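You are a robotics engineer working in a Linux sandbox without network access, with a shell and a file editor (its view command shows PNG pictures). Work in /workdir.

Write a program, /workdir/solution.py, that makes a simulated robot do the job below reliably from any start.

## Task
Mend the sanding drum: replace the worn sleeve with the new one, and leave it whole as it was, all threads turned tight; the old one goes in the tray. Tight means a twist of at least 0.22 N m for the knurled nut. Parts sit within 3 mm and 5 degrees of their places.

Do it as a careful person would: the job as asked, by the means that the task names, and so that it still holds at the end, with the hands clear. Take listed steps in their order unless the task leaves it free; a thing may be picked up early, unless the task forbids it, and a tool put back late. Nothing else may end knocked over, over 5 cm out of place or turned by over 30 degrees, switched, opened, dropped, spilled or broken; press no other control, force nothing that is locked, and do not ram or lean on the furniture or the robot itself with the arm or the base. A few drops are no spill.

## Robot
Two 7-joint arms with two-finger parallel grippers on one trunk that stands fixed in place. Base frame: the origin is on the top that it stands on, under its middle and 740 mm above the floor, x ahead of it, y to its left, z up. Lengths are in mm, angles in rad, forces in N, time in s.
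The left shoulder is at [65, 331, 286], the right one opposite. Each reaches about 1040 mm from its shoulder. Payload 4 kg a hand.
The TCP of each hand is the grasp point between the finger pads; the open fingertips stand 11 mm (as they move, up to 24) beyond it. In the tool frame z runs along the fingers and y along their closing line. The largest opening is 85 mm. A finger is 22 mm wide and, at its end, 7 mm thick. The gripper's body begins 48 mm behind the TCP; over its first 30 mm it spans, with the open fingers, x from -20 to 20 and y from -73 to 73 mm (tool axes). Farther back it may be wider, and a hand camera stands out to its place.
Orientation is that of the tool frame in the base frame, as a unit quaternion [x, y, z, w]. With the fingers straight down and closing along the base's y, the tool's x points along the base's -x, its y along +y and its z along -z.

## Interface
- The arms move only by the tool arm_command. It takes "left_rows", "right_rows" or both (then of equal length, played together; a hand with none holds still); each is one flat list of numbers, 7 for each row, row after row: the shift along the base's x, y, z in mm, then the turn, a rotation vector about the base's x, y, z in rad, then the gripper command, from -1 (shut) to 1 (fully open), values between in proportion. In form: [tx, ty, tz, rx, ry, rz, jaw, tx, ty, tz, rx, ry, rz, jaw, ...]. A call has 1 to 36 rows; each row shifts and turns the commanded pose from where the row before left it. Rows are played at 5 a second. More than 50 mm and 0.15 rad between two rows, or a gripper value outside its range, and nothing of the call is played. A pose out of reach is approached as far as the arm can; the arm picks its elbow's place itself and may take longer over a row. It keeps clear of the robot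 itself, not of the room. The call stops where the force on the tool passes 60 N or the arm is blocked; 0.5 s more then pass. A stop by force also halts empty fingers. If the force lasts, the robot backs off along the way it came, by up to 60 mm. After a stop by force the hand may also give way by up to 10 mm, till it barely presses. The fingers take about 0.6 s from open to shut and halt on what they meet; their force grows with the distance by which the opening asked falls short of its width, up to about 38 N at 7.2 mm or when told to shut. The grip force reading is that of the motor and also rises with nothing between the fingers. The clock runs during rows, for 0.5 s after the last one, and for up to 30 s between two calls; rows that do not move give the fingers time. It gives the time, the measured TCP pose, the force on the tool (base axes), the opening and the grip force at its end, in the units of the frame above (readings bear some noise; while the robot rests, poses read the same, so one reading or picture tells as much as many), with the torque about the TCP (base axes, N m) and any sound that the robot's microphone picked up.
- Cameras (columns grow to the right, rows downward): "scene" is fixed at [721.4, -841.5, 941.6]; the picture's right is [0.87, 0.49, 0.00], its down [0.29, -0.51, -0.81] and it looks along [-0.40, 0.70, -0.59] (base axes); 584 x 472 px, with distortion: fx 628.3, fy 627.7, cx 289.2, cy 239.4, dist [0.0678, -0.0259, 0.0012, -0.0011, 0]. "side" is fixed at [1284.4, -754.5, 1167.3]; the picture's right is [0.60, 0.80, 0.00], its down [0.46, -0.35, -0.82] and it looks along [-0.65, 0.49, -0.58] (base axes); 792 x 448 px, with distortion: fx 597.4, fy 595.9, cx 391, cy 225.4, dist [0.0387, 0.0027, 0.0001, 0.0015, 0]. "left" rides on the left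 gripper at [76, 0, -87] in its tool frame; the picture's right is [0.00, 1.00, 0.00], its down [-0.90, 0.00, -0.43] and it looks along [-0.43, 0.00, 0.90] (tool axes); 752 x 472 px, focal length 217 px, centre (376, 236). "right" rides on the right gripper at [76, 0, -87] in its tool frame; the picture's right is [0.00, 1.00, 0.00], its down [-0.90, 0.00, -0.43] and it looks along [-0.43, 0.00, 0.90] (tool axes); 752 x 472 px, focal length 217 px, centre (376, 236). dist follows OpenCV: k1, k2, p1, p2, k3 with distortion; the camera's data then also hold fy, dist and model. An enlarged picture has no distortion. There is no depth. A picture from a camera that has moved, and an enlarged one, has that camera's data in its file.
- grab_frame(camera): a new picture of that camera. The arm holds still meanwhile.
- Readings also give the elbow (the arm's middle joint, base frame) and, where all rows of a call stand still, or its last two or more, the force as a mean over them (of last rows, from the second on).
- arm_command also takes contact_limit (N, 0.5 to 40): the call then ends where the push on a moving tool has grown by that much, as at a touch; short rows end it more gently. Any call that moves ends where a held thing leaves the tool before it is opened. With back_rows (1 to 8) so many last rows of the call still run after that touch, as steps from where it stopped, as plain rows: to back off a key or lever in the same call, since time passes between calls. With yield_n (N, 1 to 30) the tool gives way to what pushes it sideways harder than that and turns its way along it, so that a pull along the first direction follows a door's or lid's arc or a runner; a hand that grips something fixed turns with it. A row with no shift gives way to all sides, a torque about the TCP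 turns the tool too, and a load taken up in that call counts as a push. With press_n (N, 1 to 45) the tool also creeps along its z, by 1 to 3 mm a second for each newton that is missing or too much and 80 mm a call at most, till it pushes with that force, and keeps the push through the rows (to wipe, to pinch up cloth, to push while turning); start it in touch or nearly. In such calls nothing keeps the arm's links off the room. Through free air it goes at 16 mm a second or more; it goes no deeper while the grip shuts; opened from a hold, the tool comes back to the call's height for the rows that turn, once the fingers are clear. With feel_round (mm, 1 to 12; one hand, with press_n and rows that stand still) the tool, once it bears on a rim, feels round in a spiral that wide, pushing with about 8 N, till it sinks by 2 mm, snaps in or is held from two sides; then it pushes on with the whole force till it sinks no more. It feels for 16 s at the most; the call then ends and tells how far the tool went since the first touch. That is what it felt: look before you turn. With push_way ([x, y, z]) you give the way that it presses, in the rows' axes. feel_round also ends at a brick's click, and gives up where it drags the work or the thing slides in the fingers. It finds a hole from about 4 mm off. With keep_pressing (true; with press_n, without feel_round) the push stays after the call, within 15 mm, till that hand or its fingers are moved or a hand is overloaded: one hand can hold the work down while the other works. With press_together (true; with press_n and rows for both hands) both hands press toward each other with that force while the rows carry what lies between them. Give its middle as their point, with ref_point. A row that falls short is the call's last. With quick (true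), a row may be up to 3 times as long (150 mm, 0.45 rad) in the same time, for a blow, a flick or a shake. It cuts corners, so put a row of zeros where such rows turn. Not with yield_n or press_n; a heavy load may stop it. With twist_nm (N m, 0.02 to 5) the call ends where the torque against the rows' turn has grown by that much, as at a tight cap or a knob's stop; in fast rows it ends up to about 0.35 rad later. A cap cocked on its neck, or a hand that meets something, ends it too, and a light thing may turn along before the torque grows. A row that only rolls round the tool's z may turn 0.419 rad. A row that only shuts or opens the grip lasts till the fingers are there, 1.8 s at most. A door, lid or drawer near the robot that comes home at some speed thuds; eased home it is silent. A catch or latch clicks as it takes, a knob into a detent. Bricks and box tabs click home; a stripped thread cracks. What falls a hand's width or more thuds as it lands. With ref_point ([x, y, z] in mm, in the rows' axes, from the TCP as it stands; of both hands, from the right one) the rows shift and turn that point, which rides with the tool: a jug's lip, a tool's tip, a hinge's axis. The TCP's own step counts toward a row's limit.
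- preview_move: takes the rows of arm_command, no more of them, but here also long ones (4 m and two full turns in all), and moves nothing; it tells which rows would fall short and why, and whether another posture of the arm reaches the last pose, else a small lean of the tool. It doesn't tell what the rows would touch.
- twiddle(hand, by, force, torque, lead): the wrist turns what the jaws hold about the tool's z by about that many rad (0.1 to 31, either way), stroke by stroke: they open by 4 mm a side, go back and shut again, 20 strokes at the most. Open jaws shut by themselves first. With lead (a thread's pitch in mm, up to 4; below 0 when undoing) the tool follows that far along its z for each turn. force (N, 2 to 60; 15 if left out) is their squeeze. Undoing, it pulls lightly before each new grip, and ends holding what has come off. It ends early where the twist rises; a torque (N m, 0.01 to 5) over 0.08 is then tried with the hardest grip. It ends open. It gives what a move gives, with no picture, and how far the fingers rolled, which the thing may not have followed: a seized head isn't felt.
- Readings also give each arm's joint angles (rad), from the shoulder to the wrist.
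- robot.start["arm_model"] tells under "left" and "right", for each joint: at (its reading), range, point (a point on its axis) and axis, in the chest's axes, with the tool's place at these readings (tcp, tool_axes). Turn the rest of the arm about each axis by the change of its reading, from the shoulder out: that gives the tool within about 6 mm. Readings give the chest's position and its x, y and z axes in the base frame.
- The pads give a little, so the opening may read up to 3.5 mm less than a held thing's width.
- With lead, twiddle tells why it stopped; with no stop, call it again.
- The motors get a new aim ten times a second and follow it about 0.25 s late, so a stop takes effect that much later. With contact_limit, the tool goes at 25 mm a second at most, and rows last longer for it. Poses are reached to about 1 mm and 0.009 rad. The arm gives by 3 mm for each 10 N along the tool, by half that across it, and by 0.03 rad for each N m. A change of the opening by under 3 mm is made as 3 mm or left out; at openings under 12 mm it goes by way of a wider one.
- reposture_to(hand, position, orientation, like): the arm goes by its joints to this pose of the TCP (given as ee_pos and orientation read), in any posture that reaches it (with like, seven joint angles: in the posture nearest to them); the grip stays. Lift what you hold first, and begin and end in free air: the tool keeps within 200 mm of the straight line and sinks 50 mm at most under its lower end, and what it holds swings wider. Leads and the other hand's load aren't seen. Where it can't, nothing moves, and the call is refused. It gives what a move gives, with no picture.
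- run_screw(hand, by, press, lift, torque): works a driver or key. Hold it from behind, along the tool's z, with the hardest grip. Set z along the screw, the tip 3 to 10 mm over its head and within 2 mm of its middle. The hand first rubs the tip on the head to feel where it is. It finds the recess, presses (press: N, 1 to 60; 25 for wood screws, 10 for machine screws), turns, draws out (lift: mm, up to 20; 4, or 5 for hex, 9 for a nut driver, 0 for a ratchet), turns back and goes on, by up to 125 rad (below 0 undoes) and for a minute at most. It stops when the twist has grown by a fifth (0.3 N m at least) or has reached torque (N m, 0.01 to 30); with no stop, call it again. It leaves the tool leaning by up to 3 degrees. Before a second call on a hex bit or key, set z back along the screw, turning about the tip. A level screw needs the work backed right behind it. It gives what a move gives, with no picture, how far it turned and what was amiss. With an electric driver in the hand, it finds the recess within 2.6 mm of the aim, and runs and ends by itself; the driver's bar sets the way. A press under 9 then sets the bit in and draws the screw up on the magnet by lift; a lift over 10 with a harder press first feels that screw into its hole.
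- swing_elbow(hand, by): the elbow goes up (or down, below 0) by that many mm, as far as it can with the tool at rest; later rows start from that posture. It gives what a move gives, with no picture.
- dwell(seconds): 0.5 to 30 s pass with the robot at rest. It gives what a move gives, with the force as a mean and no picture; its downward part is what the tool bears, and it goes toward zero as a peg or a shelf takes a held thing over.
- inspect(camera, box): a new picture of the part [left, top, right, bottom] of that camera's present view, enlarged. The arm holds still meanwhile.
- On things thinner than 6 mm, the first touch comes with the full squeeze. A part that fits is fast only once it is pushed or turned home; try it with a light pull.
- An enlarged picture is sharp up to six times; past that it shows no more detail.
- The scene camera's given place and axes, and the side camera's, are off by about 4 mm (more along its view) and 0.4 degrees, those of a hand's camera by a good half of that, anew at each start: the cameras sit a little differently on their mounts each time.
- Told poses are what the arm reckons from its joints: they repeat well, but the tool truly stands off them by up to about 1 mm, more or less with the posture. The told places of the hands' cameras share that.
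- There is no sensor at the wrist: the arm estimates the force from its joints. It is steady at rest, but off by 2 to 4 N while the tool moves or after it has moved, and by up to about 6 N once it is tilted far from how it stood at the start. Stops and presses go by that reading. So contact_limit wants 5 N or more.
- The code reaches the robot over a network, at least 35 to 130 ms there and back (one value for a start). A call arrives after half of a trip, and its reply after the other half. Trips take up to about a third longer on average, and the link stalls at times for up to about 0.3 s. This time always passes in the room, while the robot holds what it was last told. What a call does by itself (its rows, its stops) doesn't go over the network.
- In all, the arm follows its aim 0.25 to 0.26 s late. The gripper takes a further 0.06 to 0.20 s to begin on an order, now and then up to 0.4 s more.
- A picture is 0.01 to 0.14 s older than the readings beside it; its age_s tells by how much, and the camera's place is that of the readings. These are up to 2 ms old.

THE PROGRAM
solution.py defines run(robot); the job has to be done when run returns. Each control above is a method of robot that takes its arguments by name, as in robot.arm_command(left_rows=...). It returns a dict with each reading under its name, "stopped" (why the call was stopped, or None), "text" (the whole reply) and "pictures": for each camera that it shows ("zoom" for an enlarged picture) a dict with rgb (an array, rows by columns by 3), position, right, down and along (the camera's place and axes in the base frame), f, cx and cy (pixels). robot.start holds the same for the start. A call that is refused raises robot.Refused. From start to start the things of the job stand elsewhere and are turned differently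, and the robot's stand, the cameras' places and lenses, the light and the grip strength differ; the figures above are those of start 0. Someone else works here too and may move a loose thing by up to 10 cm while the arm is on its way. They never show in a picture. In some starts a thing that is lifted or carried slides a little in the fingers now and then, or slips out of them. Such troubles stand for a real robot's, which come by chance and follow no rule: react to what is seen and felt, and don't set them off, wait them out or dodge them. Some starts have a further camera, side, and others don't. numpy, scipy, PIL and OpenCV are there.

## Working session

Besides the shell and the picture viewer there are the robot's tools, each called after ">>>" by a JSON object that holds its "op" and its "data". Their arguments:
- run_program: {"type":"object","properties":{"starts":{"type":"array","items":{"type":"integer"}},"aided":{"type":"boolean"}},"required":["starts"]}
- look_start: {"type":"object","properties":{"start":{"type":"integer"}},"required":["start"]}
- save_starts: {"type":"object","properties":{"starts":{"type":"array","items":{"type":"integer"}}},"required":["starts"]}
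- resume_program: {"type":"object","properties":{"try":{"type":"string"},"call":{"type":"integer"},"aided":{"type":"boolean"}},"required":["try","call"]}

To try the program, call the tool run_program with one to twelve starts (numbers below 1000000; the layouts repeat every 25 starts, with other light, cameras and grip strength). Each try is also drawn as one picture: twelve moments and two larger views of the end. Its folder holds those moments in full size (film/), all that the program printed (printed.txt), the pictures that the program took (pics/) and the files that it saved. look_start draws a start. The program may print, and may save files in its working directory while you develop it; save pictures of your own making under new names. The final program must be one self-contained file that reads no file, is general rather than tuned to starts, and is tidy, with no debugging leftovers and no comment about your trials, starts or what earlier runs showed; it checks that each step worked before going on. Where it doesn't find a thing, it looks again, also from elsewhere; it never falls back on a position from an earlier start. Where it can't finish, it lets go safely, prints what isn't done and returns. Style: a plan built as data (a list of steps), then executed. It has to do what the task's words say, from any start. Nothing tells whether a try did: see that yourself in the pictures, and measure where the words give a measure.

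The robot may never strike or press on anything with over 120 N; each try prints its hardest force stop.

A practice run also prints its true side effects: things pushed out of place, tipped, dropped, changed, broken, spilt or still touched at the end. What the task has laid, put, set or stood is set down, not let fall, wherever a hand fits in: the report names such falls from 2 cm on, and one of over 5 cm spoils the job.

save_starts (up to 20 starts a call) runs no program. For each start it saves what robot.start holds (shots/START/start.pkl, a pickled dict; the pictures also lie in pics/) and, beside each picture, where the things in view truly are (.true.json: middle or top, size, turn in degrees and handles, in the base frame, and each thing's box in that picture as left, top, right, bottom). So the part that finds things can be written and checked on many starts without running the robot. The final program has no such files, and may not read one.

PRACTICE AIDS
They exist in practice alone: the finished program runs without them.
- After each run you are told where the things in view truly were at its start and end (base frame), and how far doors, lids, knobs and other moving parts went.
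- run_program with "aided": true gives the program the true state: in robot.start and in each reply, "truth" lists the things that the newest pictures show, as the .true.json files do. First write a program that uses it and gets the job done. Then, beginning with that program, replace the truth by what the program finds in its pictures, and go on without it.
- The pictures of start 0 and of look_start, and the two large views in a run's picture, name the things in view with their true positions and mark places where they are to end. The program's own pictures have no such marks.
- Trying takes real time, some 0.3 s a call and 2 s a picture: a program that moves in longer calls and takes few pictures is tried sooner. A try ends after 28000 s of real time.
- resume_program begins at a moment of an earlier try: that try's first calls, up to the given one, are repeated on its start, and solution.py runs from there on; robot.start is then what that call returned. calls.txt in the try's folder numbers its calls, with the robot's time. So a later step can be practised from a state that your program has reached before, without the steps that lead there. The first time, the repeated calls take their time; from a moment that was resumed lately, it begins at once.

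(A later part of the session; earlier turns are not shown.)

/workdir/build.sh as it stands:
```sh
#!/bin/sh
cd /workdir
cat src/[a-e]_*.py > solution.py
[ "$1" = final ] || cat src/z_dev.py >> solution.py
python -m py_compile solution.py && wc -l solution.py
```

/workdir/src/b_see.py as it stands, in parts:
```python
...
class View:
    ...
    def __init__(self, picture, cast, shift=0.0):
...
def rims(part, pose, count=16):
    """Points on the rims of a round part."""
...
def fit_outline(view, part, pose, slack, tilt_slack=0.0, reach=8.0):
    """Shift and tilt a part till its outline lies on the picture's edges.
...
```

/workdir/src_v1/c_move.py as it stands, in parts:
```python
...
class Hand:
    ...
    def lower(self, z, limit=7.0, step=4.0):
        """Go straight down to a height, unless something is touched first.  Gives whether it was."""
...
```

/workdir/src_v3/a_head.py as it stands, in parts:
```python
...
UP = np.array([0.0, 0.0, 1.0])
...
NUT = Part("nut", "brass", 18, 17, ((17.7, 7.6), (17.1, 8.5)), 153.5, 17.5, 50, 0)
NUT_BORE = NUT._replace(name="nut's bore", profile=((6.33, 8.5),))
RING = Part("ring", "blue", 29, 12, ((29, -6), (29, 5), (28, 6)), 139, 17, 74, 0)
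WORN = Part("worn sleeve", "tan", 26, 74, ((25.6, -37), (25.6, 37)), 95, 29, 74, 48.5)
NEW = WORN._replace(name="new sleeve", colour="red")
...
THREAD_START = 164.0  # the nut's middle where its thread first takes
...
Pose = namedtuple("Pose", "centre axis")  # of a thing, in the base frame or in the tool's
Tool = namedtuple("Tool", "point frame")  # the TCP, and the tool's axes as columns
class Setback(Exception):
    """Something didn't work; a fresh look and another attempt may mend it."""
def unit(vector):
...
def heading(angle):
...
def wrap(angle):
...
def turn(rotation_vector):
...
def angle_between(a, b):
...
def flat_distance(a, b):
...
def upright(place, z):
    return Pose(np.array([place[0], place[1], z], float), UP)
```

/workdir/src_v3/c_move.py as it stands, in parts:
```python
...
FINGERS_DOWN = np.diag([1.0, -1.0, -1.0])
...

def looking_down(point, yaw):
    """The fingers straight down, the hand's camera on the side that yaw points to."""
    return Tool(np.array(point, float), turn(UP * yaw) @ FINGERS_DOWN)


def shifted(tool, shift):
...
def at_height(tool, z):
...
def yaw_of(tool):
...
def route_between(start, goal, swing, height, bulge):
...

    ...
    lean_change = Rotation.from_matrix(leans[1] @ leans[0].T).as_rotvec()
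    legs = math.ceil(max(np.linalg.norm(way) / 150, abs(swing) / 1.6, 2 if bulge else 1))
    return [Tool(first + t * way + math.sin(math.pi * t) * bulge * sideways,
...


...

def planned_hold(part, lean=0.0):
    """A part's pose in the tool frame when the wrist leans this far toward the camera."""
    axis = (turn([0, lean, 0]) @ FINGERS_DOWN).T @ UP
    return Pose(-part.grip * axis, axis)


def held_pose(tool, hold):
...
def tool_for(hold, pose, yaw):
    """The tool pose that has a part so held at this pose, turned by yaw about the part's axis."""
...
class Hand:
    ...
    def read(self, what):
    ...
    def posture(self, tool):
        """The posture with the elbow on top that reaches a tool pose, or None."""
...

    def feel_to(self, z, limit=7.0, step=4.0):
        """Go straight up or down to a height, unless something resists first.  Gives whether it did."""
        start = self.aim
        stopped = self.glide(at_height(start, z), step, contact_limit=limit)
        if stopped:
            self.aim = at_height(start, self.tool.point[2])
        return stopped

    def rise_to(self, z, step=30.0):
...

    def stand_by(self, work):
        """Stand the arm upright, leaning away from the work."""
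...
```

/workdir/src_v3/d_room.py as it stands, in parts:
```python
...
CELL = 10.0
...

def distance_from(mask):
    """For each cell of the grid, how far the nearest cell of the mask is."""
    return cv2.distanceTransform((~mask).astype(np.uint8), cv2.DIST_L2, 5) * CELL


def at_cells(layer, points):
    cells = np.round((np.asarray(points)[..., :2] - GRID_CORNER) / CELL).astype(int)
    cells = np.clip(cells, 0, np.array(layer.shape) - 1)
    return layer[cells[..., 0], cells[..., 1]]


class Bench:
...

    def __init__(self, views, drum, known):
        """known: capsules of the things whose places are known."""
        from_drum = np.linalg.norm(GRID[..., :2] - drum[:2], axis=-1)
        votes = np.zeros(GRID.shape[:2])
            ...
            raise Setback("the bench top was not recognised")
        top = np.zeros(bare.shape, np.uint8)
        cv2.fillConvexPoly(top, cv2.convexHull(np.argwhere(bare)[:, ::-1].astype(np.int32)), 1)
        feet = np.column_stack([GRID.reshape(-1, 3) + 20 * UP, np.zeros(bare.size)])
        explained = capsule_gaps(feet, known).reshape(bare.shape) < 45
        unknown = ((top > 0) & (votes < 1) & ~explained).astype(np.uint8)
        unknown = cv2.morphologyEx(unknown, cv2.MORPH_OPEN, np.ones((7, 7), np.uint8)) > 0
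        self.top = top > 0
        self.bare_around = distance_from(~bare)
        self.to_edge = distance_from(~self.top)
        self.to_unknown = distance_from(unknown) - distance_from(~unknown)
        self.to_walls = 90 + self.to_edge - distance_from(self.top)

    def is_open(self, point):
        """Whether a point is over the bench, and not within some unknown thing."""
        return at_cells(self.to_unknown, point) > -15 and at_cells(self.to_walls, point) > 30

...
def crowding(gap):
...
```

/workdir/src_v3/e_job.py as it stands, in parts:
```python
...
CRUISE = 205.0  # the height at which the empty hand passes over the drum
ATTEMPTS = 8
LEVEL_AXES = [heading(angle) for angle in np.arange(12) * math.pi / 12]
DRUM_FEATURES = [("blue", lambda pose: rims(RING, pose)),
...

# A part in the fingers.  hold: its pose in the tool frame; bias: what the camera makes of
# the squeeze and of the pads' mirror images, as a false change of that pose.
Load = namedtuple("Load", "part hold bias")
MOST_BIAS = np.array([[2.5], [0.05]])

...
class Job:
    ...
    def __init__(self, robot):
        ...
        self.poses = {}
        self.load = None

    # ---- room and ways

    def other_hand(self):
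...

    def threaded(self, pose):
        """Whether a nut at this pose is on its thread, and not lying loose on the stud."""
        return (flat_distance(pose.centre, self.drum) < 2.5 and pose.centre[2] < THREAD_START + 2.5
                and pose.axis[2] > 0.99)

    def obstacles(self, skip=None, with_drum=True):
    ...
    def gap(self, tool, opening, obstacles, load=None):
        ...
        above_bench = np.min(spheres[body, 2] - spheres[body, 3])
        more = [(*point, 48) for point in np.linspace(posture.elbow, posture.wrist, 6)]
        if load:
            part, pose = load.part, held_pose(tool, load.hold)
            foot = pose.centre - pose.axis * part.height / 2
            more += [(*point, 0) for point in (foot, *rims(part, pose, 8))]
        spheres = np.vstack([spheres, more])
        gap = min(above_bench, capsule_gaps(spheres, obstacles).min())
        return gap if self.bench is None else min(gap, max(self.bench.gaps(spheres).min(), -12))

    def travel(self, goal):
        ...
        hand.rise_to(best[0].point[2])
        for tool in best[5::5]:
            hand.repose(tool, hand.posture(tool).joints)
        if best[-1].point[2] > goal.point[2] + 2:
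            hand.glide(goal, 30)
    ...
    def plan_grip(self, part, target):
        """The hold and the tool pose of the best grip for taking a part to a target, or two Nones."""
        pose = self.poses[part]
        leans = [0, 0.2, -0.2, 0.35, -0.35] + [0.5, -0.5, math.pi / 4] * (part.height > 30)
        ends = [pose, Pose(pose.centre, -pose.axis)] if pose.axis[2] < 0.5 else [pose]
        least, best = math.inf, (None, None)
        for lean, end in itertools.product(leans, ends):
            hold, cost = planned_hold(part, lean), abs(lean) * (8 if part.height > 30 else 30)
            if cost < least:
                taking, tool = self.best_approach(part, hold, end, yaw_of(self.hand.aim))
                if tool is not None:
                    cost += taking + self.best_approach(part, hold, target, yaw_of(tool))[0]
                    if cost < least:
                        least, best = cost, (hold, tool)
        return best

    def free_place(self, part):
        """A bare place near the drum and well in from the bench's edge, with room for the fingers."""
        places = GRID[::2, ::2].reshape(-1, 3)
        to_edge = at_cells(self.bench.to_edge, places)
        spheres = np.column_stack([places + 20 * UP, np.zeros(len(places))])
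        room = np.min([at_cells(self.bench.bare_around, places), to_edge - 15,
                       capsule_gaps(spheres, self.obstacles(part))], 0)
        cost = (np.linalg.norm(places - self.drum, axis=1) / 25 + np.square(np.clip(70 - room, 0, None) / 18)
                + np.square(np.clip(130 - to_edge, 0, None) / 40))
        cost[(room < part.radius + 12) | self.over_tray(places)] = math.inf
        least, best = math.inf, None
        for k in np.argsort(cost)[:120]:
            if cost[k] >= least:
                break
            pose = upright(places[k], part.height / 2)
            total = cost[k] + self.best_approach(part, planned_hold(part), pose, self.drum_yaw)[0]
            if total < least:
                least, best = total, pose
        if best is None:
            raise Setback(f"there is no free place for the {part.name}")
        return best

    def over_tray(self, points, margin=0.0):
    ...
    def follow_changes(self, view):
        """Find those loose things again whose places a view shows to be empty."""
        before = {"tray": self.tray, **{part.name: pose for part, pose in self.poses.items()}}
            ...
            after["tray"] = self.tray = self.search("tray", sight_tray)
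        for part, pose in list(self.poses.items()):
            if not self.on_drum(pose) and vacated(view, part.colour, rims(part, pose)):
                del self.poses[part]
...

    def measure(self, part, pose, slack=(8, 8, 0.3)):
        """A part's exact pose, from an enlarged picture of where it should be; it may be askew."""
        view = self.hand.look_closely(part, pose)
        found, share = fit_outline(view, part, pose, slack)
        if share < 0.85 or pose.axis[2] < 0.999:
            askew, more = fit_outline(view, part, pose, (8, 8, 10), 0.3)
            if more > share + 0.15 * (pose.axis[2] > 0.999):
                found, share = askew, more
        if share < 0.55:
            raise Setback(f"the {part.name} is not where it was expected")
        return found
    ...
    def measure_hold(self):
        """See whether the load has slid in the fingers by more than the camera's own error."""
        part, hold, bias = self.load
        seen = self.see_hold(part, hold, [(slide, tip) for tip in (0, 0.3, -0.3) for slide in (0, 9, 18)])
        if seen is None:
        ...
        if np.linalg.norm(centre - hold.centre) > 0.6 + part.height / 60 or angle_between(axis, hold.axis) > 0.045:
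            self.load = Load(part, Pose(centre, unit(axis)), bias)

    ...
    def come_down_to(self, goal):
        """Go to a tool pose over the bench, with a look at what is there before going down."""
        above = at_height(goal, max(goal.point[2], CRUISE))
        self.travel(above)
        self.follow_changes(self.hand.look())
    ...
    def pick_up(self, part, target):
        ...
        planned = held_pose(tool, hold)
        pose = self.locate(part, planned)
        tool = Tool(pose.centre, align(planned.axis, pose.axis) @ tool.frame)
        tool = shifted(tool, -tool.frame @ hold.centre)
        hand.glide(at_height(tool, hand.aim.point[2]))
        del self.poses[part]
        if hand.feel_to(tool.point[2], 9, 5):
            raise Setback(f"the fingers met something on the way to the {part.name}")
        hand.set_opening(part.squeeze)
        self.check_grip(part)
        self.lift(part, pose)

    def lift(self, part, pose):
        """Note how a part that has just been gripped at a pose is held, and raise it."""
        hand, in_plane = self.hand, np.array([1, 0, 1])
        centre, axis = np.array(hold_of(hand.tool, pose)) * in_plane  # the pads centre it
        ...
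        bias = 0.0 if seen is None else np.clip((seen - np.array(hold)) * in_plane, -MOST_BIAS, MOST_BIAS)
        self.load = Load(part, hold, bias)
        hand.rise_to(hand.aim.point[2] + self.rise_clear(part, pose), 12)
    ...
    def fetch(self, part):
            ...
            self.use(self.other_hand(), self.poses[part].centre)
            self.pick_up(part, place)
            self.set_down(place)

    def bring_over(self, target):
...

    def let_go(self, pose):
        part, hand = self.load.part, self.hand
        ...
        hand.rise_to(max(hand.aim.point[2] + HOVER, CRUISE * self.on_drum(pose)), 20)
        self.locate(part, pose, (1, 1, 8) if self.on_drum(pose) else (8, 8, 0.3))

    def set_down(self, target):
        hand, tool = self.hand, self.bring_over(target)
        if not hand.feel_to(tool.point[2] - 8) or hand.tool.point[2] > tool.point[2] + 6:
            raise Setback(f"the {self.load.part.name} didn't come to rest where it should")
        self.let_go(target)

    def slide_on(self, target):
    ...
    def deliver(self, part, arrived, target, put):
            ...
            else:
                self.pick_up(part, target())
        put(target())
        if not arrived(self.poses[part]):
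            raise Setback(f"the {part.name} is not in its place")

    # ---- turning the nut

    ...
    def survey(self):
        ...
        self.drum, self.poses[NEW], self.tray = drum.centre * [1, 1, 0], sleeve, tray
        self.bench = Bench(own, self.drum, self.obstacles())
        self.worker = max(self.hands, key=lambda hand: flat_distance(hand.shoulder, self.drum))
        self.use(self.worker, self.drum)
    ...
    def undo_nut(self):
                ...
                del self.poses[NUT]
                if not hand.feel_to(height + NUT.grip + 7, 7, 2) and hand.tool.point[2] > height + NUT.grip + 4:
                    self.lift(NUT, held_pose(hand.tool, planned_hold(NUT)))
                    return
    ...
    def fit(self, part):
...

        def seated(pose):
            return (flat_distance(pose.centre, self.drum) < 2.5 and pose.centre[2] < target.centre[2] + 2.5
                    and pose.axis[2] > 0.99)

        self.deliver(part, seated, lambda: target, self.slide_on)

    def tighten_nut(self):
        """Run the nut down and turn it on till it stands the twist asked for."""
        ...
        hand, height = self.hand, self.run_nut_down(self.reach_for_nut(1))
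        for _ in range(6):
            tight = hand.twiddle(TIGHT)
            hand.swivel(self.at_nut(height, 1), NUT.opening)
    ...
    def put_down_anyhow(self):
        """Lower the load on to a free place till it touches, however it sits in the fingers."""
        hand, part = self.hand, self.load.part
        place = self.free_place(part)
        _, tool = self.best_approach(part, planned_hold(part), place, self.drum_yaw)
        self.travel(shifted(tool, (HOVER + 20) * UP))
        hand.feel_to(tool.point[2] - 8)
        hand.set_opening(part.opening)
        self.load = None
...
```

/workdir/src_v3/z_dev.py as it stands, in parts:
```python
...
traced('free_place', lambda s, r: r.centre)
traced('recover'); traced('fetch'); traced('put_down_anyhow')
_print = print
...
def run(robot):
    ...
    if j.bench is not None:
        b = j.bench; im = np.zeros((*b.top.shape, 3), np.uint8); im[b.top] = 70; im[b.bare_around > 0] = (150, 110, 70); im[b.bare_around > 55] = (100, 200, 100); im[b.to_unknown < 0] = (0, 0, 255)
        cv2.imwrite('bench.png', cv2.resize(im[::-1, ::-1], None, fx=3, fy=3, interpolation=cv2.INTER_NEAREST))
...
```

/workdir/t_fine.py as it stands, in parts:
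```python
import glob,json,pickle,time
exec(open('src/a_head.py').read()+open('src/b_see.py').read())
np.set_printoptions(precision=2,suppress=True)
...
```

```bash
cd /workdir && python - <<'E'
def sub(path, pairs):
    s=open(path).read()
    for a,b in pairs:
        assert s.count(a)==1,(path,a,s.count(a))
        s=s.replace(a,b)
    open(path,'w').write(s)

sub('src/c_move.py',[
('''def looking_down(point, yaw):
    """The fingers straight down, the hand's camera on the side that yaw points to."""
    return Tool(np.array(point, float), turn(UP * yaw) @ FINGERS_DOWN)
''','''def looking_down(point, yaw, lean=0.0):
    """The fingers down, the hand's camera on the side that yaw points to, the wrist leaning that way."""
    return Tool(np.array(point, float), turn(UP * yaw) @ turn([0, lean, 0]) @ FINGERS_DOWN)
'''),
('''max(np.linalg.norm(way) / 150, abs(swing) / 1.6, 2 if bulge else 1))''',
 '''max(np.linalg.norm(way) / 150, abs(swing) / 1.6, np.linalg.norm(lean_change) / 0.5,
                         2 if bulge else 1))'''),
('''def planned_hold(part, lean=0.0):
    """A part's pose in the tool frame when the wrist leans this far toward the camera."""
    axis = (turn([0, lean, 0]) @ FINGERS_DOWN).T @ UP
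    return Pose(-part.grip * axis, axis)
''','''def planned_hold(part, lean=0.0, lying=False):
    """A part's pose in the tool frame, for a wrist that leans; the fingers' lowest corner leads."""
    level, _, up = looking_down((0, 0, 0), 0, lean).frame
    tip = 29.4 - part.radius / 3  # the fingers reach farther as they close
    corner = np.array([-11 * np.clip(up[0] / 0.55, -1, 1), 0, tip])
    return Pose(corner + 10 * up, level) if lying else Pose(corner + (tip - part.grip) * up, up)
'''),
('''    def feel_to(self, z, limit=7.0, step=4.0):
        """Go straight up or down to a height, unless something resists first.  Gives whether it did."""
        start = self.aim
        stopped = self.glide(at_height(start, z), step, contact_limit=limit)
        if stopped:
            self.aim = at_height(start, self.tool.point[2])
        return stopped
''','''    def feel_to(self, z, limit=7.0, step=4.0):
        """Go straight up or down to a height, unless something resists.  Gives the way that is left."""
        start = self.aim
        if not self.glide(at_height(start, z), step, contact_limit=limit):
            return 0.0
        self.aim = at_height(start, self.tool.point[2])
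        return max(0.1, abs(self.aim.point[2] - z))
'''),
])

sub('src/d_room.py',[
('''    def __init__(self, views, drum, known):
        """known: capsules of the things whose places are known."""
''','''    def __init__(self, views, drum, known, indoors):
        """known: capsules of the things whose places are known; indoors: points in the room."""
'''),
('''        top = np.zeros(bare.shape, np.uint8)
        cv2.fillConvexPoly(top, cv2.convexHull(np.argwhere(bare)[:, ::-1].astype(np.int32)), 1)
''','''        top = convex_mask(GRID[bare])
'''),
('''((top > 0) & (votes < 1) & ~explained)''','''(top & (votes < 1) & ~explained)'''),
('''        self.top = top > 0
        self.bare_around = distance_from(~bare)
        self.to_edge = distance_from(~self.top)
        self.to_unknown = distance_from(unknown) - distance_from(~unknown)
        self.to_walls = 90 + self.to_edge - distance_from(self.top)
''','''        self.bare_around = depth_in(bare)
        self.to_edge = depth_in(top)
        self.to_unknown = depth_in(~unknown)
        self.to_walls = 90 + depth_in(convex_mask(np.vstack([GRID[bare], indoors])))
'''),
('''at_cells(self.to_walls, point) > 30''','''at_cells(self.to_edge, point) > -60'''),
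('''def distance_from(mask):
    """For each cell of the grid, how far the nearest cell of the mask is."""
    return cv2.distanceTransform((~mask).astype(np.uint8), cv2.DIST_L2, 5) * CELL


def at_cells(layer, points):
    cells = np.round((np.asarray(points)[..., :2] - GRID_CORNER) / CELL).astype(int)
    cells = np.clip(cells, 0, np.array(layer.shape) - 1)
    return layer[cells[..., 0], cells[..., 1]]
''','''def cells_of(points):
    return np.round((np.asarray(points)[..., :2] - GRID_CORNER) / CELL).astype(np.int32)


def at_cells(layer, points):
    cells = np.clip(cells_of(points), 0, np.array(layer.shape) - 1)
    return layer[cells[..., 0], cells[..., 1]]


def convex_mask(points):
    """The cells of the grid that lie between these points."""
    corners = cv2.convexHull(cells_of(points)[:, ::-1].copy())
    return cv2.fillConvexPoly(np.zeros(GRID.shape[:2], np.uint8), corners, 1) > 0


def depth_in(mask):
    """For each cell of the grid, how far within the mask it lies; below 0 outside it."""
    inside, outside = (cv2.distanceTransform(side.astype(np.uint8), cv2.DIST_L2, 5) for side in (mask, ~mask))
    return (np.minimum(inside, 100) - np.minimum(outside, 100)) * CELL
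'''),
])

sub('src/e_job.py',[
('''Load = namedtuple("Load", "part hold bias")
''','''Load = namedtuple("Load", "part hold bias quarters")
'''),
('''# A part in the fingers.  hold: its pose in the tool frame; bias: what the camera makes of
# the squeeze and of the pads' mirror images, as a false change of that pose.
''','''# A part in the fingers.  hold: its pose in the tool frame; bias: what the camera makes of
# the squeeze and of the pads' mirror images, as a false change of that pose; quarters: by
# how many quarter turns it has fallen over.
'''),
('''ATTEMPTS = 8
''','''SWING = (0.66 - math.pi / 2, 0.66)  # the leans between which the wrist turns a part by a quarter
ATTEMPTS = 8
'''),
('''        return (flat_distance(pose.centre, self.drum) < 2.5 and pose.centre[2] < THREAD_START + 2.5
                and pose.axis[2] > 0.99)
''','''        return self.sits(pose, NUT.seat, THREAD_START)
'''),
('''    def threaded(self, pose):''','''    def sits(self, pose, lowest, highest):
        """Whether a part at this pose is square on the drum's axis, between two heights."""
        return (flat_distance(pose.centre, self.drum) < 2.5 and pose.axis[2] > 0.99
                and lowest - 3 < pose.centre[2] < highest + 2.5)

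    def threaded(self, pose):'''),
('''        more = [(*point, 48) for point in np.linspace(posture.elbow, posture.wrist, 6)]
        if load:
            part, pose = load.part, held_pose(tool, load.hold)
            foot = pose.centre - pose.axis * part.height / 2
            more += [(*point, 0) for point in (foot, *rims(part, pose, 8))]
        spheres = np.vstack([spheres, more])
        gap = min(above_bench, capsule_gaps(spheres, obstacles).min())
''','''        spheres = np.vstack([spheres, [(*point, 48) for point in np.linspace(posture.elbow, posture.wrist, 6)]])
        gap = min(above_bench, capsule_gaps(spheres, obstacles).min())
        if load:  # its shape is known well, so half the room will do
            part, pose = load.part, held_pose(tool, load.hold)
            foot = pose.centre - pose.axis * part.height / 2
            points = np.array([(*point, 0) for point in (foot, *rims(part, pose, 8))])
            gap = min(gap, 2 * capsule_gaps(points, obstacles).min())
'''),
('''        for tool in best[5::5]:
            hand.repose(tool, hand.posture(tool).joints)
''','''        for tool in best[5::5]:
            hand.move_to(tool)
'''),
('''        pose = self.poses[part]
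        leans = [0, 0.2, -0.2, 0.35, -0.35] + [0.5, -0.5, math.pi / 4] * (part.height > 30)
        ends = [pose, Pose(pose.centre, -pose.axis)] if pose.axis[2] < 0.5 else [pose]
        least, best = math.inf, (None, None)
        for lean, end in itertools.product(leans, ends):
            hold, cost = planned_hold(part, lean), abs(lean) * (8 if part.height > 30 else 30)
            if cost < least:
                taking, tool = self.best_approach(part, hold, end, yaw_of(self.hand.aim))
                if tool is not None:
                    cost += taking + self.best_approach(part, hold, target, yaw_of(tool))[0]
                    if cost < least:
                        least, best = cost, (hold, tool)
        return best

    def free_place(self, part):
        """A bare place near the drum and well in from the bench's edge, with room for the fingers."""
        places = GRID[::2, ::2].reshape(-1, 3)
''','''        pose = self.poses[part]
        lying = is_lying(pose)
        leans = [0, 0.2, -0.2, 0.35, -0.35] + [0.5, -0.5] * (part.height > 30)
        ends = [pose, Pose(pose.centre, -pose.axis)] if lying else [pose]
        least, best = math.inf, (None, None)
        for lean, end in itertools.product(leans, ends):
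            hold, cost = planned_hold(part, lean, lying), abs(lean) * (8 if part.height > 30 else 30)
            if cost >= least:
                continue
            taking, tool = self.best_approach(part, hold, end, yaw_of(self.hand.aim))
            if tool is not None and not lying:
                cost += self.best_approach(part, hold, target, yaw_of(tool))[0]
            if cost + taking < least:
                least, best = cost + taking, (hold, tool)
        return best

    def best_place(self, part, use):
        """The best bare place for a use: near the drum, well in from the bench's edge, and roomy.

        use gives the cost of a place and what is to be done there; the latter is passed on.
        """
        places = GRID[::2, ::2].reshape(-1, 3)
'''),
('''        cost = (np.linalg.norm(places - self.drum, axis=1) / 25 + np.square(np.clip(70 - room, 0, None) / 18)
                + np.square(np.clip(130 - to_edge, 0, None) / 40))
''','''        beyond = at_cells(self.bench.to_edge, 2 * places - self.drum)
        cost = (np.linalg.norm(places - self.drum, axis=1) / 25 + np.square(np.clip(70 - room, 0, None) / 18)
                + np.square(np.clip(130 - to_edge, 0, None) / 40) + np.clip(100 - beyond, 0, 100) / 60)
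'''),
('''        for k in np.argsort(cost)[:120]:
            if cost[k] >= least:
                break
            pose = upright(places[k], part.height / 2)
            total = cost[k] + self.best_approach(part, planned_hold(part), pose, self.drum_yaw)[0]
            if total < least:
                least, best = total, pose
        if best is None:
            raise Setback(f"there is no free place for the {part.name}")
        return best
''','''        for k in np.argsort(cost)[:300]:
            if cost[k] >= least:
                break
            more, plan = use(places[k])
            if cost[k] + more < least:
                least, best = cost[k] + more, plan
        if best is None:
            raise Setback(f"there is no free place for the {part.name}")
        return best

    def free_place(self, part):
        """A pose on the bench at which to leave a part."""
        def use(place):
            pose = upright(place, part.height / 2)
            return self.best_approach(part, planned_hold(part), pose, self.drum_yaw)[0], pose

        return self.best_place(part, use)

    def turning_place(self, part):
        """A place on the bench, and a yaw, with room for the wrist's whole swing."""
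        obstacles, z = self.obstacles(part), part.height / 2 + part.grip

        def cost(place, yaw):
            gaps = (self.gap(looking_down(place + (z + lift) * UP, yaw, lean), part.opening, obstacles)
                    for lift in (0, HOVER) for lean in np.linspace(*SWING, 4))
            least = math.inf
            while least > -13 and (gap := next(gaps, None)) is not None:
                least = min(least, gap)
            return crowding(least)

        def use(place):
            least, yaw = min((cost(place, yaw), yaw) for yaw in np.arange(24) * math.tau / 24)
            return least, (place, yaw)

        return self.best_place(part, use)
'''),
('''        for part, pose in list(self.poses.items()):
            if not self.on_drum(pose) and vacated''','''        for part, pose in [] if self.load else list(self.poses.items()):
            if not self.on_drum(pose) and vacated'''),
('''        """Find those loose things again whose places a view shows to be empty."""''',
 '''        """Find those loose things again whose places a view shows to be empty; a load hides parts."""'''),
('''    def measure(self, part, pose, slack=(8, 8, 0.3)):
        """A part's exact pose, from an enlarged picture of where it should be; it may be askew."""
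        view = self.hand.look_closely(part, pose)
        found, share = fit_outline(view, part, pose, slack)
        if share < 0.85 or pose.axis[2] < 0.999:
            askew, more = fit_outline(view, part, pose, (8, 8, 10), 0.3)
            if more > share + 0.15 * (pose.axis[2] > 0.999):
                found, share = askew, more
''','''    def measure(self, part, pose, slack=(8, 8, 0.3)):
        """A part's exact pose, from an enlarged picture of where it should be; it may be askew."""
        view = self.close_view = self.hand.look_closely(part, pose)
        found, share = fit_outline(view, part, pose, slack, 0.3 * is_lying(pose))
        if share < 0.85 or pose.axis[2] < 0.999:
            askew, more = fit_outline(view, part, pose, (8, 8, 10), 0.3)
            plainly = share < 0.55 or angle_between(askew.axis, UP) > 0.1
            if plainly and more > share + 0.15 * (pose.axis[2] > 0.999):
                found, share = askew, more
'''),
('''        self.load = None

    # ---- room''','''        self.load = None
        self.close_view = None

    # ---- room'''),
('''        part, hold, bias = self.load
''','''        part, hold, bias, _ = self.load
'''),
('''self.load = Load(part, Pose(centre, unit(axis)), bias)''','''self.load = self.load._replace(hold=Pose(centre, unit(axis)))'''),
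('''        above = at_height(goal, max(goal.point[2], CRUISE))
''','''        height = min(CRUISE, self.hand.aim.point[2]) if self.load else CRUISE
        above = at_height(goal, max(goal.point[2], height))
'''),
('''        pose = self.locate(part, planned)
        tool = Tool(''','''        pose = self.locate(part, planned)
        quarters = 1 if is_lying(pose) else 2 * upside_down(self.close_view, part, pose)
        if quarters == 2 and part is NUT:
            pose = fit_outline(self.close_view, NUT_BORE, pose, (5, 5, 0.3), reach=5)[0]
        tool = Tool('''),
('''        if hand.feel_to(tool.point[2], 9, 5):
            raise Setback(f"the fingers met something on the way to the {part.name}")
        hand.set_opening(part.squeeze)
        self.check_grip(part)
        self.lift(part, pose)

    def lift(self, part, pose):''','''        if left := hand.feel_to(tool.point[2], 9, 5):
            if left > 6:
                raise Setback(f"the fingers met something on the way to the {part.name}")
            hand.rise_to(hand.aim.point[2] + 3)
        hand.set_opening(part.squeeze)
        self.check_grip(part)
        self.lift(part, pose, quarters)

    def lift(self, part, pose, quarters=0):'''),
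('''self.load = Load(part, hold, bias)''','''self.load = Load(part, hold, bias, quarters)'''),
('''            self.pick_up(part, place)
            self.set_down(place)
''','''            self.pick_up(part, place)
            self.put_down_anyhow()
'''),
('''        self.check_grip(part)
        self.measure_hold()
        tool = tool_for(self.load.hold, target, yaw_of(tool))
        hand.glide(at_height(tool, hand.aim.point[2]))
        return tool
''','''        self.check_grip(part)
        return tool
'''),
('''(1, 1, 8) if self.on_drum(pose)''','''(0.5, 0.5, 8) if self.on_drum(pose)'''),
('''        hand, tool = self.hand, self.bring_over(target)
        if not hand.feel_to(tool.point[2] - 8) or hand.tool.point[2] > tool.point[2] + 6:
            raise Setback(f"the {self.load.part.name} didn't come to rest where it should")
        self.let_go(target)
''','''        self.lower(self.bring_over(target))
        self.let_go(target)

    def stand_up(self):
        """Turn a load that had fallen over upright, by quarter turns with a new grip for each."""
        hand, (part, hold, _, quarters) = self.hand, self.load
        place, yaw = self.turning_place(part)
        rests = [place + z * UP for z in (part.height / 2, part.radius, part.height / 2)][2 - quarters:]
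        tool = tool_for(hold, Pose(rests[0], UP if quarters == 2 else heading(yaw)), yaw)
        self.come_down_to(shifted(tool, HOVER * UP))
        self.lower(tool)
        for before, after, lean in zip(rests, rests[1:], SWING[-quarters:]):
            self.turn_quarter(part, before, after, yaw, planned_hold(part, lean).centre)
        hand.set_opening(part.opening)
        self.load = None
        hand.rise_to(hand.aim.point[2] + HOVER)
        hand.glide(looking_down(rests[-1] + (part.grip + HOVER) * UP, yaw))
        self.locate(part, Pose(rests[-1], UP))

    def turn_quarter(self, part, before, after, yaw, offset):
        """Grip a part anew, with its middle at this offset in the tool frame, and swing the wrist."""
        hand = self.hand
        start, end = (looking_down(middle, yaw, lean) for middle, lean in zip((before, after), SWING))
        start, end = (shifted(tool, -tool.frame @ offset) for tool in (start, end))
        hand.set_opening(part.opening)
        hand.rise_to(hand.aim.point[2] + 8)
        hand.glide(shifted(start, 8 * UP))
        hand.feel_to(start.point[2])
        hand.set_opening(part.squeeze)
        hand.rise_to(start.point[2] + 30, 12)
        self.check_grip(part)
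        hand.glide(shifted(end, 30 * UP))
        self.lower(end)
'''),
('''    def let_go(self, pose):''','''    def lower(self, tool):
        """Take the load down till it bears on what is below; that should be at this tool pose."""
        if self.hand.feel_to(tool.point[2] - 4) > 18:
            raise Setback(f"the {self.load.part.name} didn't come to rest where it should")
        self.check_grip(self.load.part)

    def let_go(self, pose):'''),
('''        hand, tool = self.hand, self.bring_over(target)
        for felt in range(3):''','''        hand, yaw = self.hand, yaw_of(self.bring_over(target))
        self.measure_hold()
        tool = tool_for(self.load.hold, target, yaw)
        hand.glide(at_height(tool, hand.aim.point[2]))
        for felt in range(3):'''),
('''                self.pick_up(part, target())
        put(target())
''','''                self.pick_up(part, target())
        if self.load.quarters:
            self.stand_up()
            raise Setback(f"the {part.name} had fallen over, and has been stood up again")
        put(target())
'''),
('''        self.bench = Bench(own, self.drum, self.obstacles())
''','''        cameras = [picture["position"] for picture in self.robot.start["pictures"].values()]
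        self.bench = Bench(own, self.drum, self.obstacles(), cameras)
'''),
('''                if not hand.feel_to(height + NUT.grip + 7, 7, 2) and hand.tool.point[2] > height + NUT.grip + 4:
''','''                if not hand.feel_to(height + NUT.grip + 7, 7, 2) and hand.tool.point[2] > height + NUT.grip + 4:
'''),
('''
        def seated(pose):
            return (flat_distance(pose.centre, self.drum) < 2.5 and pose.centre[2] < target.centre[2] + 2.5
                    and pose.axis[2] > 0.99)

        self.deliver(part, seated, lambda: target, self.slide_on)
''','''        self.deliver(part, lambda pose: self.sits(pose, part.seat, target.centre[2]),
                     lambda: target, self.slide_on)
'''),
('''        for _ in range(6):
            tight''','''        for _ in range(10):
            tight'''),
('''        hand, part = self.hand, self.load.part
        place = self.free_place(part)
        _, tool = self.best_approach(part, planned_hold(part), place, self.drum_yaw)
        self.travel(shifted(tool, (HOVER + 20) * UP))
        hand.feel_to(tool.point[2] - 8)
''','''        hand, part = self.hand, self.load.part
        place = self.free_place(part)
        _, tool = self.best_approach(part, planned_hold(part), place, self.drum_yaw)
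        self.travel(shifted(tool, (HOVER + 20) * UP))
        hand.feel_to(min(tool.point[2], part.radius + 10) - 8 if self.load.quarters else tool.point[2] - 8)
'''),
])
sub('src/c_move.py',[
('''    def stand_by(self, work):''','''    def move_to(self, goal):
        """Go to a tool pose with the elbow on top, or else in a straight line."""
        try:
            self.repose(goal, self.posture(goal).joints)
        except Setback as setback:
            if not isinstance(setback.__cause__, self.robot.Refused):
                raise
            self.glide(goal)

    def stand_by(self, work):'''),
])
sub('src/a_head.py',[
('''    return Pose(np.array([place[0], place[1], z], float), UP)
''','''    return Pose(np.array([place[0], place[1], z], float), UP)


def is_lying(pose):
    return pose.axis[2] < 0.5
'''),
])
open('src/b_see.py','a').write('''

def upside_down(view, part, pose):
    """Whether a close, slanting view of a part that is not lying shows its underside."""
    if part is NUT:  # there the bore ends in a hub, 5 mm above the knurled rim
        bore, share = fit_outline(view, NUT_BORE, pose, (0.3, 0.3, 6), reach=4)
        return share > 0.6 and bore.centre[2] > pose.centre[2] + 2.7
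    return False
''')
s=open('src/z_dev.py').read()
s=s.replace("im = np.zeros((*b.top.shape, 3), np.uint8); im[b.top] = 70","im = np.zeros((*b.to_edge.shape, 3), np.uint8); im[b.to_edge > 0] = 70")
s=s.replace("traced('recover');","traced('turning_place', lambda s, r: r); traced('stand_up'); traced('turn_quarter'); traced('recover');")
open('src/z_dev.py','w').write(s)
E
./build.sh
cat > off.py <<'E'
exec(open('/workdir/dv.py').read())
class FakeRobot:
    class Refused(Exception): pass
def load_job(run):
    s=pickle.load(open(f'/workdir/runs/{run}/state.pkl','rb'))
    r=FakeRobot(); r.start=s['start']
    j=Job(r)
    j.hands[0].readings.update(s['readings'])
    j.hand=j.worker=[h for h in j.hands if h.name==s['hand']][0]
    j.hand.aim=j.hand.tool
    b=j.bench=Bench.__new__(Bench); j.bench.__dict__.update(s['bench'])
    if hasattr(b,'top'):
        b.to_edge=depth_in(b.top)
        b.to_walls=90+depth_in(convex_mask(np.vstack([GRID[b.top],[p['position'] for p in r.start['pictures'].values()]])))
    j.drum,j.drum_yaw,j.tray=s['drum'],s['yaw'],Pose(*s['tray'])
    P={p.name:p for p in (NUT,RING,WORN,NEW)}
    j.poses={P[k]:Pose(*v) for k,v in s['poses'].items()}
    return j
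RUNS=[f'024_start{n}' for n in (0,1,2,3,4,6,9,10,12,13,14,15)]
E
cat > t1.py <<'E'
exec(open('/workdir/off.py').read())
for p in (NUT,RING,NEW):
    print(p.name,[planned_hold(p,l).centre for l in (0,0.2,0.35,*SWING)], planned_hold(p,0,True))
for run in RUNS:
    j=load_job(run)
    j.poses[NUT]=j.free_place(NUT); j.poses[RING]=j.free_place(RING)
    out=[]
    for part in (NUT,RING,NEW):
        t0=time.process_time()
        try:
            place,yaw=j.turning_place(part)
            g=min(j.gap(looking_down(place+(part.height/2+part.grip)*UP,yaw,l),part.opening,j.obstacles(part)) for l in np.linspace(*SWING,4))
            out.append(f'{place[:2]} {math.degrees(wrap(yaw)):.0f} g={g:.0f} {time.process_time()-t0:.1f}s')
        except Setback as e: out.append('none')
    print(run[4:],j.drum[:2].round(),'nut',j.poses[NUT].centre[:2],'ring',j.poses[RING].centre[:2],out)
E
python t1.py
```

```text
1516 solution.py
nut [array([ 0. ,  0. , 17.5]), array([ 2.8 ,  0.  , 17.62]), array([ 4.83,  0.  , 17.86]), array([-6.34,  0.  , 19.78]), array([ 7.38,  0.  , 18.74])] Pose(centre=array([ 0. ,  0. , 13.4]), axis=array([1., 0., 0.]))
ring [array([ 0.,  0., 17.]), array([ 3.43,  0.  , 17.05]), array([ 5.92,  0.  , 17.17]), array([-8.84,  0.  , 18.06]), array([ 9.32,  0.  , 17.57])] Pose(centre=array([0.  , 0.  , 9.73]), axis=array([1., 0., 0.]))
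new sleeve [array([-0.,  0., 29.]), array([ 5.62,  0.  , 28.84]), array([ 9.69,  0.  , 28.5 ]), array([-17.53,   0.  ,  25.8 ]), array([16.07,  0.  , 27.26])] Pose(centre=array([ 0.  ,  0.  , 10.73]), axis=array([1., 0., 0.]))
start0 [149.  81.] nut [ 40. 160.] ring [180. -40.] ['[240. -20.] -180 g=13 0.9s', '[240. -20.] -180 g=11 0.4s', '[240. 180.] -180 g=25 0.2s']
start1 [150. 181.] nut [ 20. 140.] ring [180.  60.] ['[240.  80.] -165 g=18 0.8s', '[240.  80.] -180 g=14 0.5s', '[260. 100.] -165 g=27 0.5s']
start2 [150. 180.] nut [ 20. 140.] ring [180.  60.] ['[240.  80.] -165 g=18 0.7s', '[240.  80.] -180 g=14 0.5s', '[240. 100.] -165 g=12 0.4s']
start3 [ 101. -129.] nut [180. -20.] ring [ 180. -220.] ['[240.  20.] -150 g=12 0.6s', '[280.  60.] 60 g=16 0.5s', '[240.  40.] -150 g=24 0.2s']
start4 [150. 179.] nut [ 20. 140.] ring [180.  60.] ['[240.  80.] -165 g=18 0.6s', '[240.  80.] -180 g=13 0.4s', '[260.  80.] -165 g=37 0.4s']
start6 [101. 130.] nut [160.  20.] ring [-20. 180.] ['[220.  60.] -165 g=6 0.8s', 'none', '[200. -40.] -45 g=7 0.3s']
start9 [150. 179.] nut [ 20. 140.] ring [180.  60.] ['[120.  80.] 165 g=-7 1.0s', '[200.  60.] -15 g=-1 0.9s', '[260. -20.] -60 g=11 0.8s']
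start10 [ 100. -129.] nut [180. -20.] ring [ 180. -220.] ['[260.  40.] -150 g=23 0.3s', '[240.  20.] -165 g=9 0.4s', '[240.  40.] 30 g=27 0.2s']
start12 [151.  79.] nut [180. 220.] ring [180. -40.] ['[240. 180.] -180 g=22 0.4s', '[240. 180.] -180 g=14 0.4s', '[240. 180.] -180 g=26 0.2s']
start13 [ 50. 190.] nut [180. 220.] ring [200. 140.] ['[280. 180.] 15 g=6 1.1s', '[260. 180.] 15 g=-1 1.0s', '[260. 180.] 15 g=17 0.4s']
start14 [  99. -130.] nut [200. -40.] ring [ 220. -280.] ['[240. -20.] -180 g=13 0.9s', '[300. -20.] -135 g=20 0.8s', '[280. -80.] -120 g=34 0.2s']
start15 [100. 129.] nut [160.  20.] ring [-40. 180.] ['[220.  60.] -165 g=6 0.9s', '[200. 200.] -180 g=-9 0.6s', '[200. 240.] 15 g=8 0.3s']
```

```bash
cd /workdir && python - <<'E'
import pickle
for n in (0,1,3,6,12,13,14,2): print(n,pickle.load(open(f'shots/{n}/start.pkl','rb'))['right_ee_pos'])
E
cat > dev_flip.py <<'E'

EDGE = {EDGESET}
def dev_upset(job, part):
    edge = round(job.robot.start['right_ee_pos'][0]) in EDGE or part is NEW
    hand = job.hand
    if job.load is None:
        job.whereabouts(part)
        job.pick_up(part, job.free_place(part))
    place, yaw = job.turning_place(part)
    rests = [place + z * UP for z in (part.height / 2, part.radius, part.height / 2)]
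    tool = tool_for(job.load.hold, Pose(rests[0], UP), yaw)
    job.come_down_to(shifted(tool, HOVER * UP))
    job.lower(tool)
    job.turn_quarter(part, rests[0], rests[1], yaw, planned_hold(part, SWING[0]).centre)
    if not edge:
        job.turn_quarter(part, rests[1], rests[2], yaw, planned_hold(part, SWING[1]).centre)
    hand.set_opening(part.opening)
    job.load = None
    hand.rise_to(hand.aim.point[2] + HOVER + 20)
    rest = rests[1 if edge else 2]
    hand.glide(looking_down(rest + (part.grip + HOVER) * UP, yaw))
    hand.look_closely(part, Pose(rest, heading(yaw) if edge else UP))
    hand.rise_to(CRUISE)
    log('UPSET', part.name, rest, yaw)
    job.poses.pop(part, None)
    job.whereabouts(part)
P = PLAN
PLAN = P[:7] + [("upset new", dev_upset, NEW)] + P[7:8] + [("upset ring", dev_upset, RING)] + P[8:9] + [("upset nut", dev_upset, NUT)] + P[9:10]
ATTEMPTS = 4
E
```

```text
0 [459.8, 9.0, 378.2]
1 [369.2, 73.0, 323.5]
3 [307.8, -448.1, 439.3]
6 [459.6, 12.4, 372.5]
12 [375.7, 22.0, 445.9]
13 [374.3, 37.6, 323.5]
14 [386.7, -517.6, 424.0]
2 [453.8, 75.0, 352.2]
```

```bash
cd /workdir && ./build.sh && sed 's/{EDGESET}/{376, 387, 454}/' dev_flip.py >> solution.py && python -m py_compile solution.py
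```

```text
1516 solution.py
```

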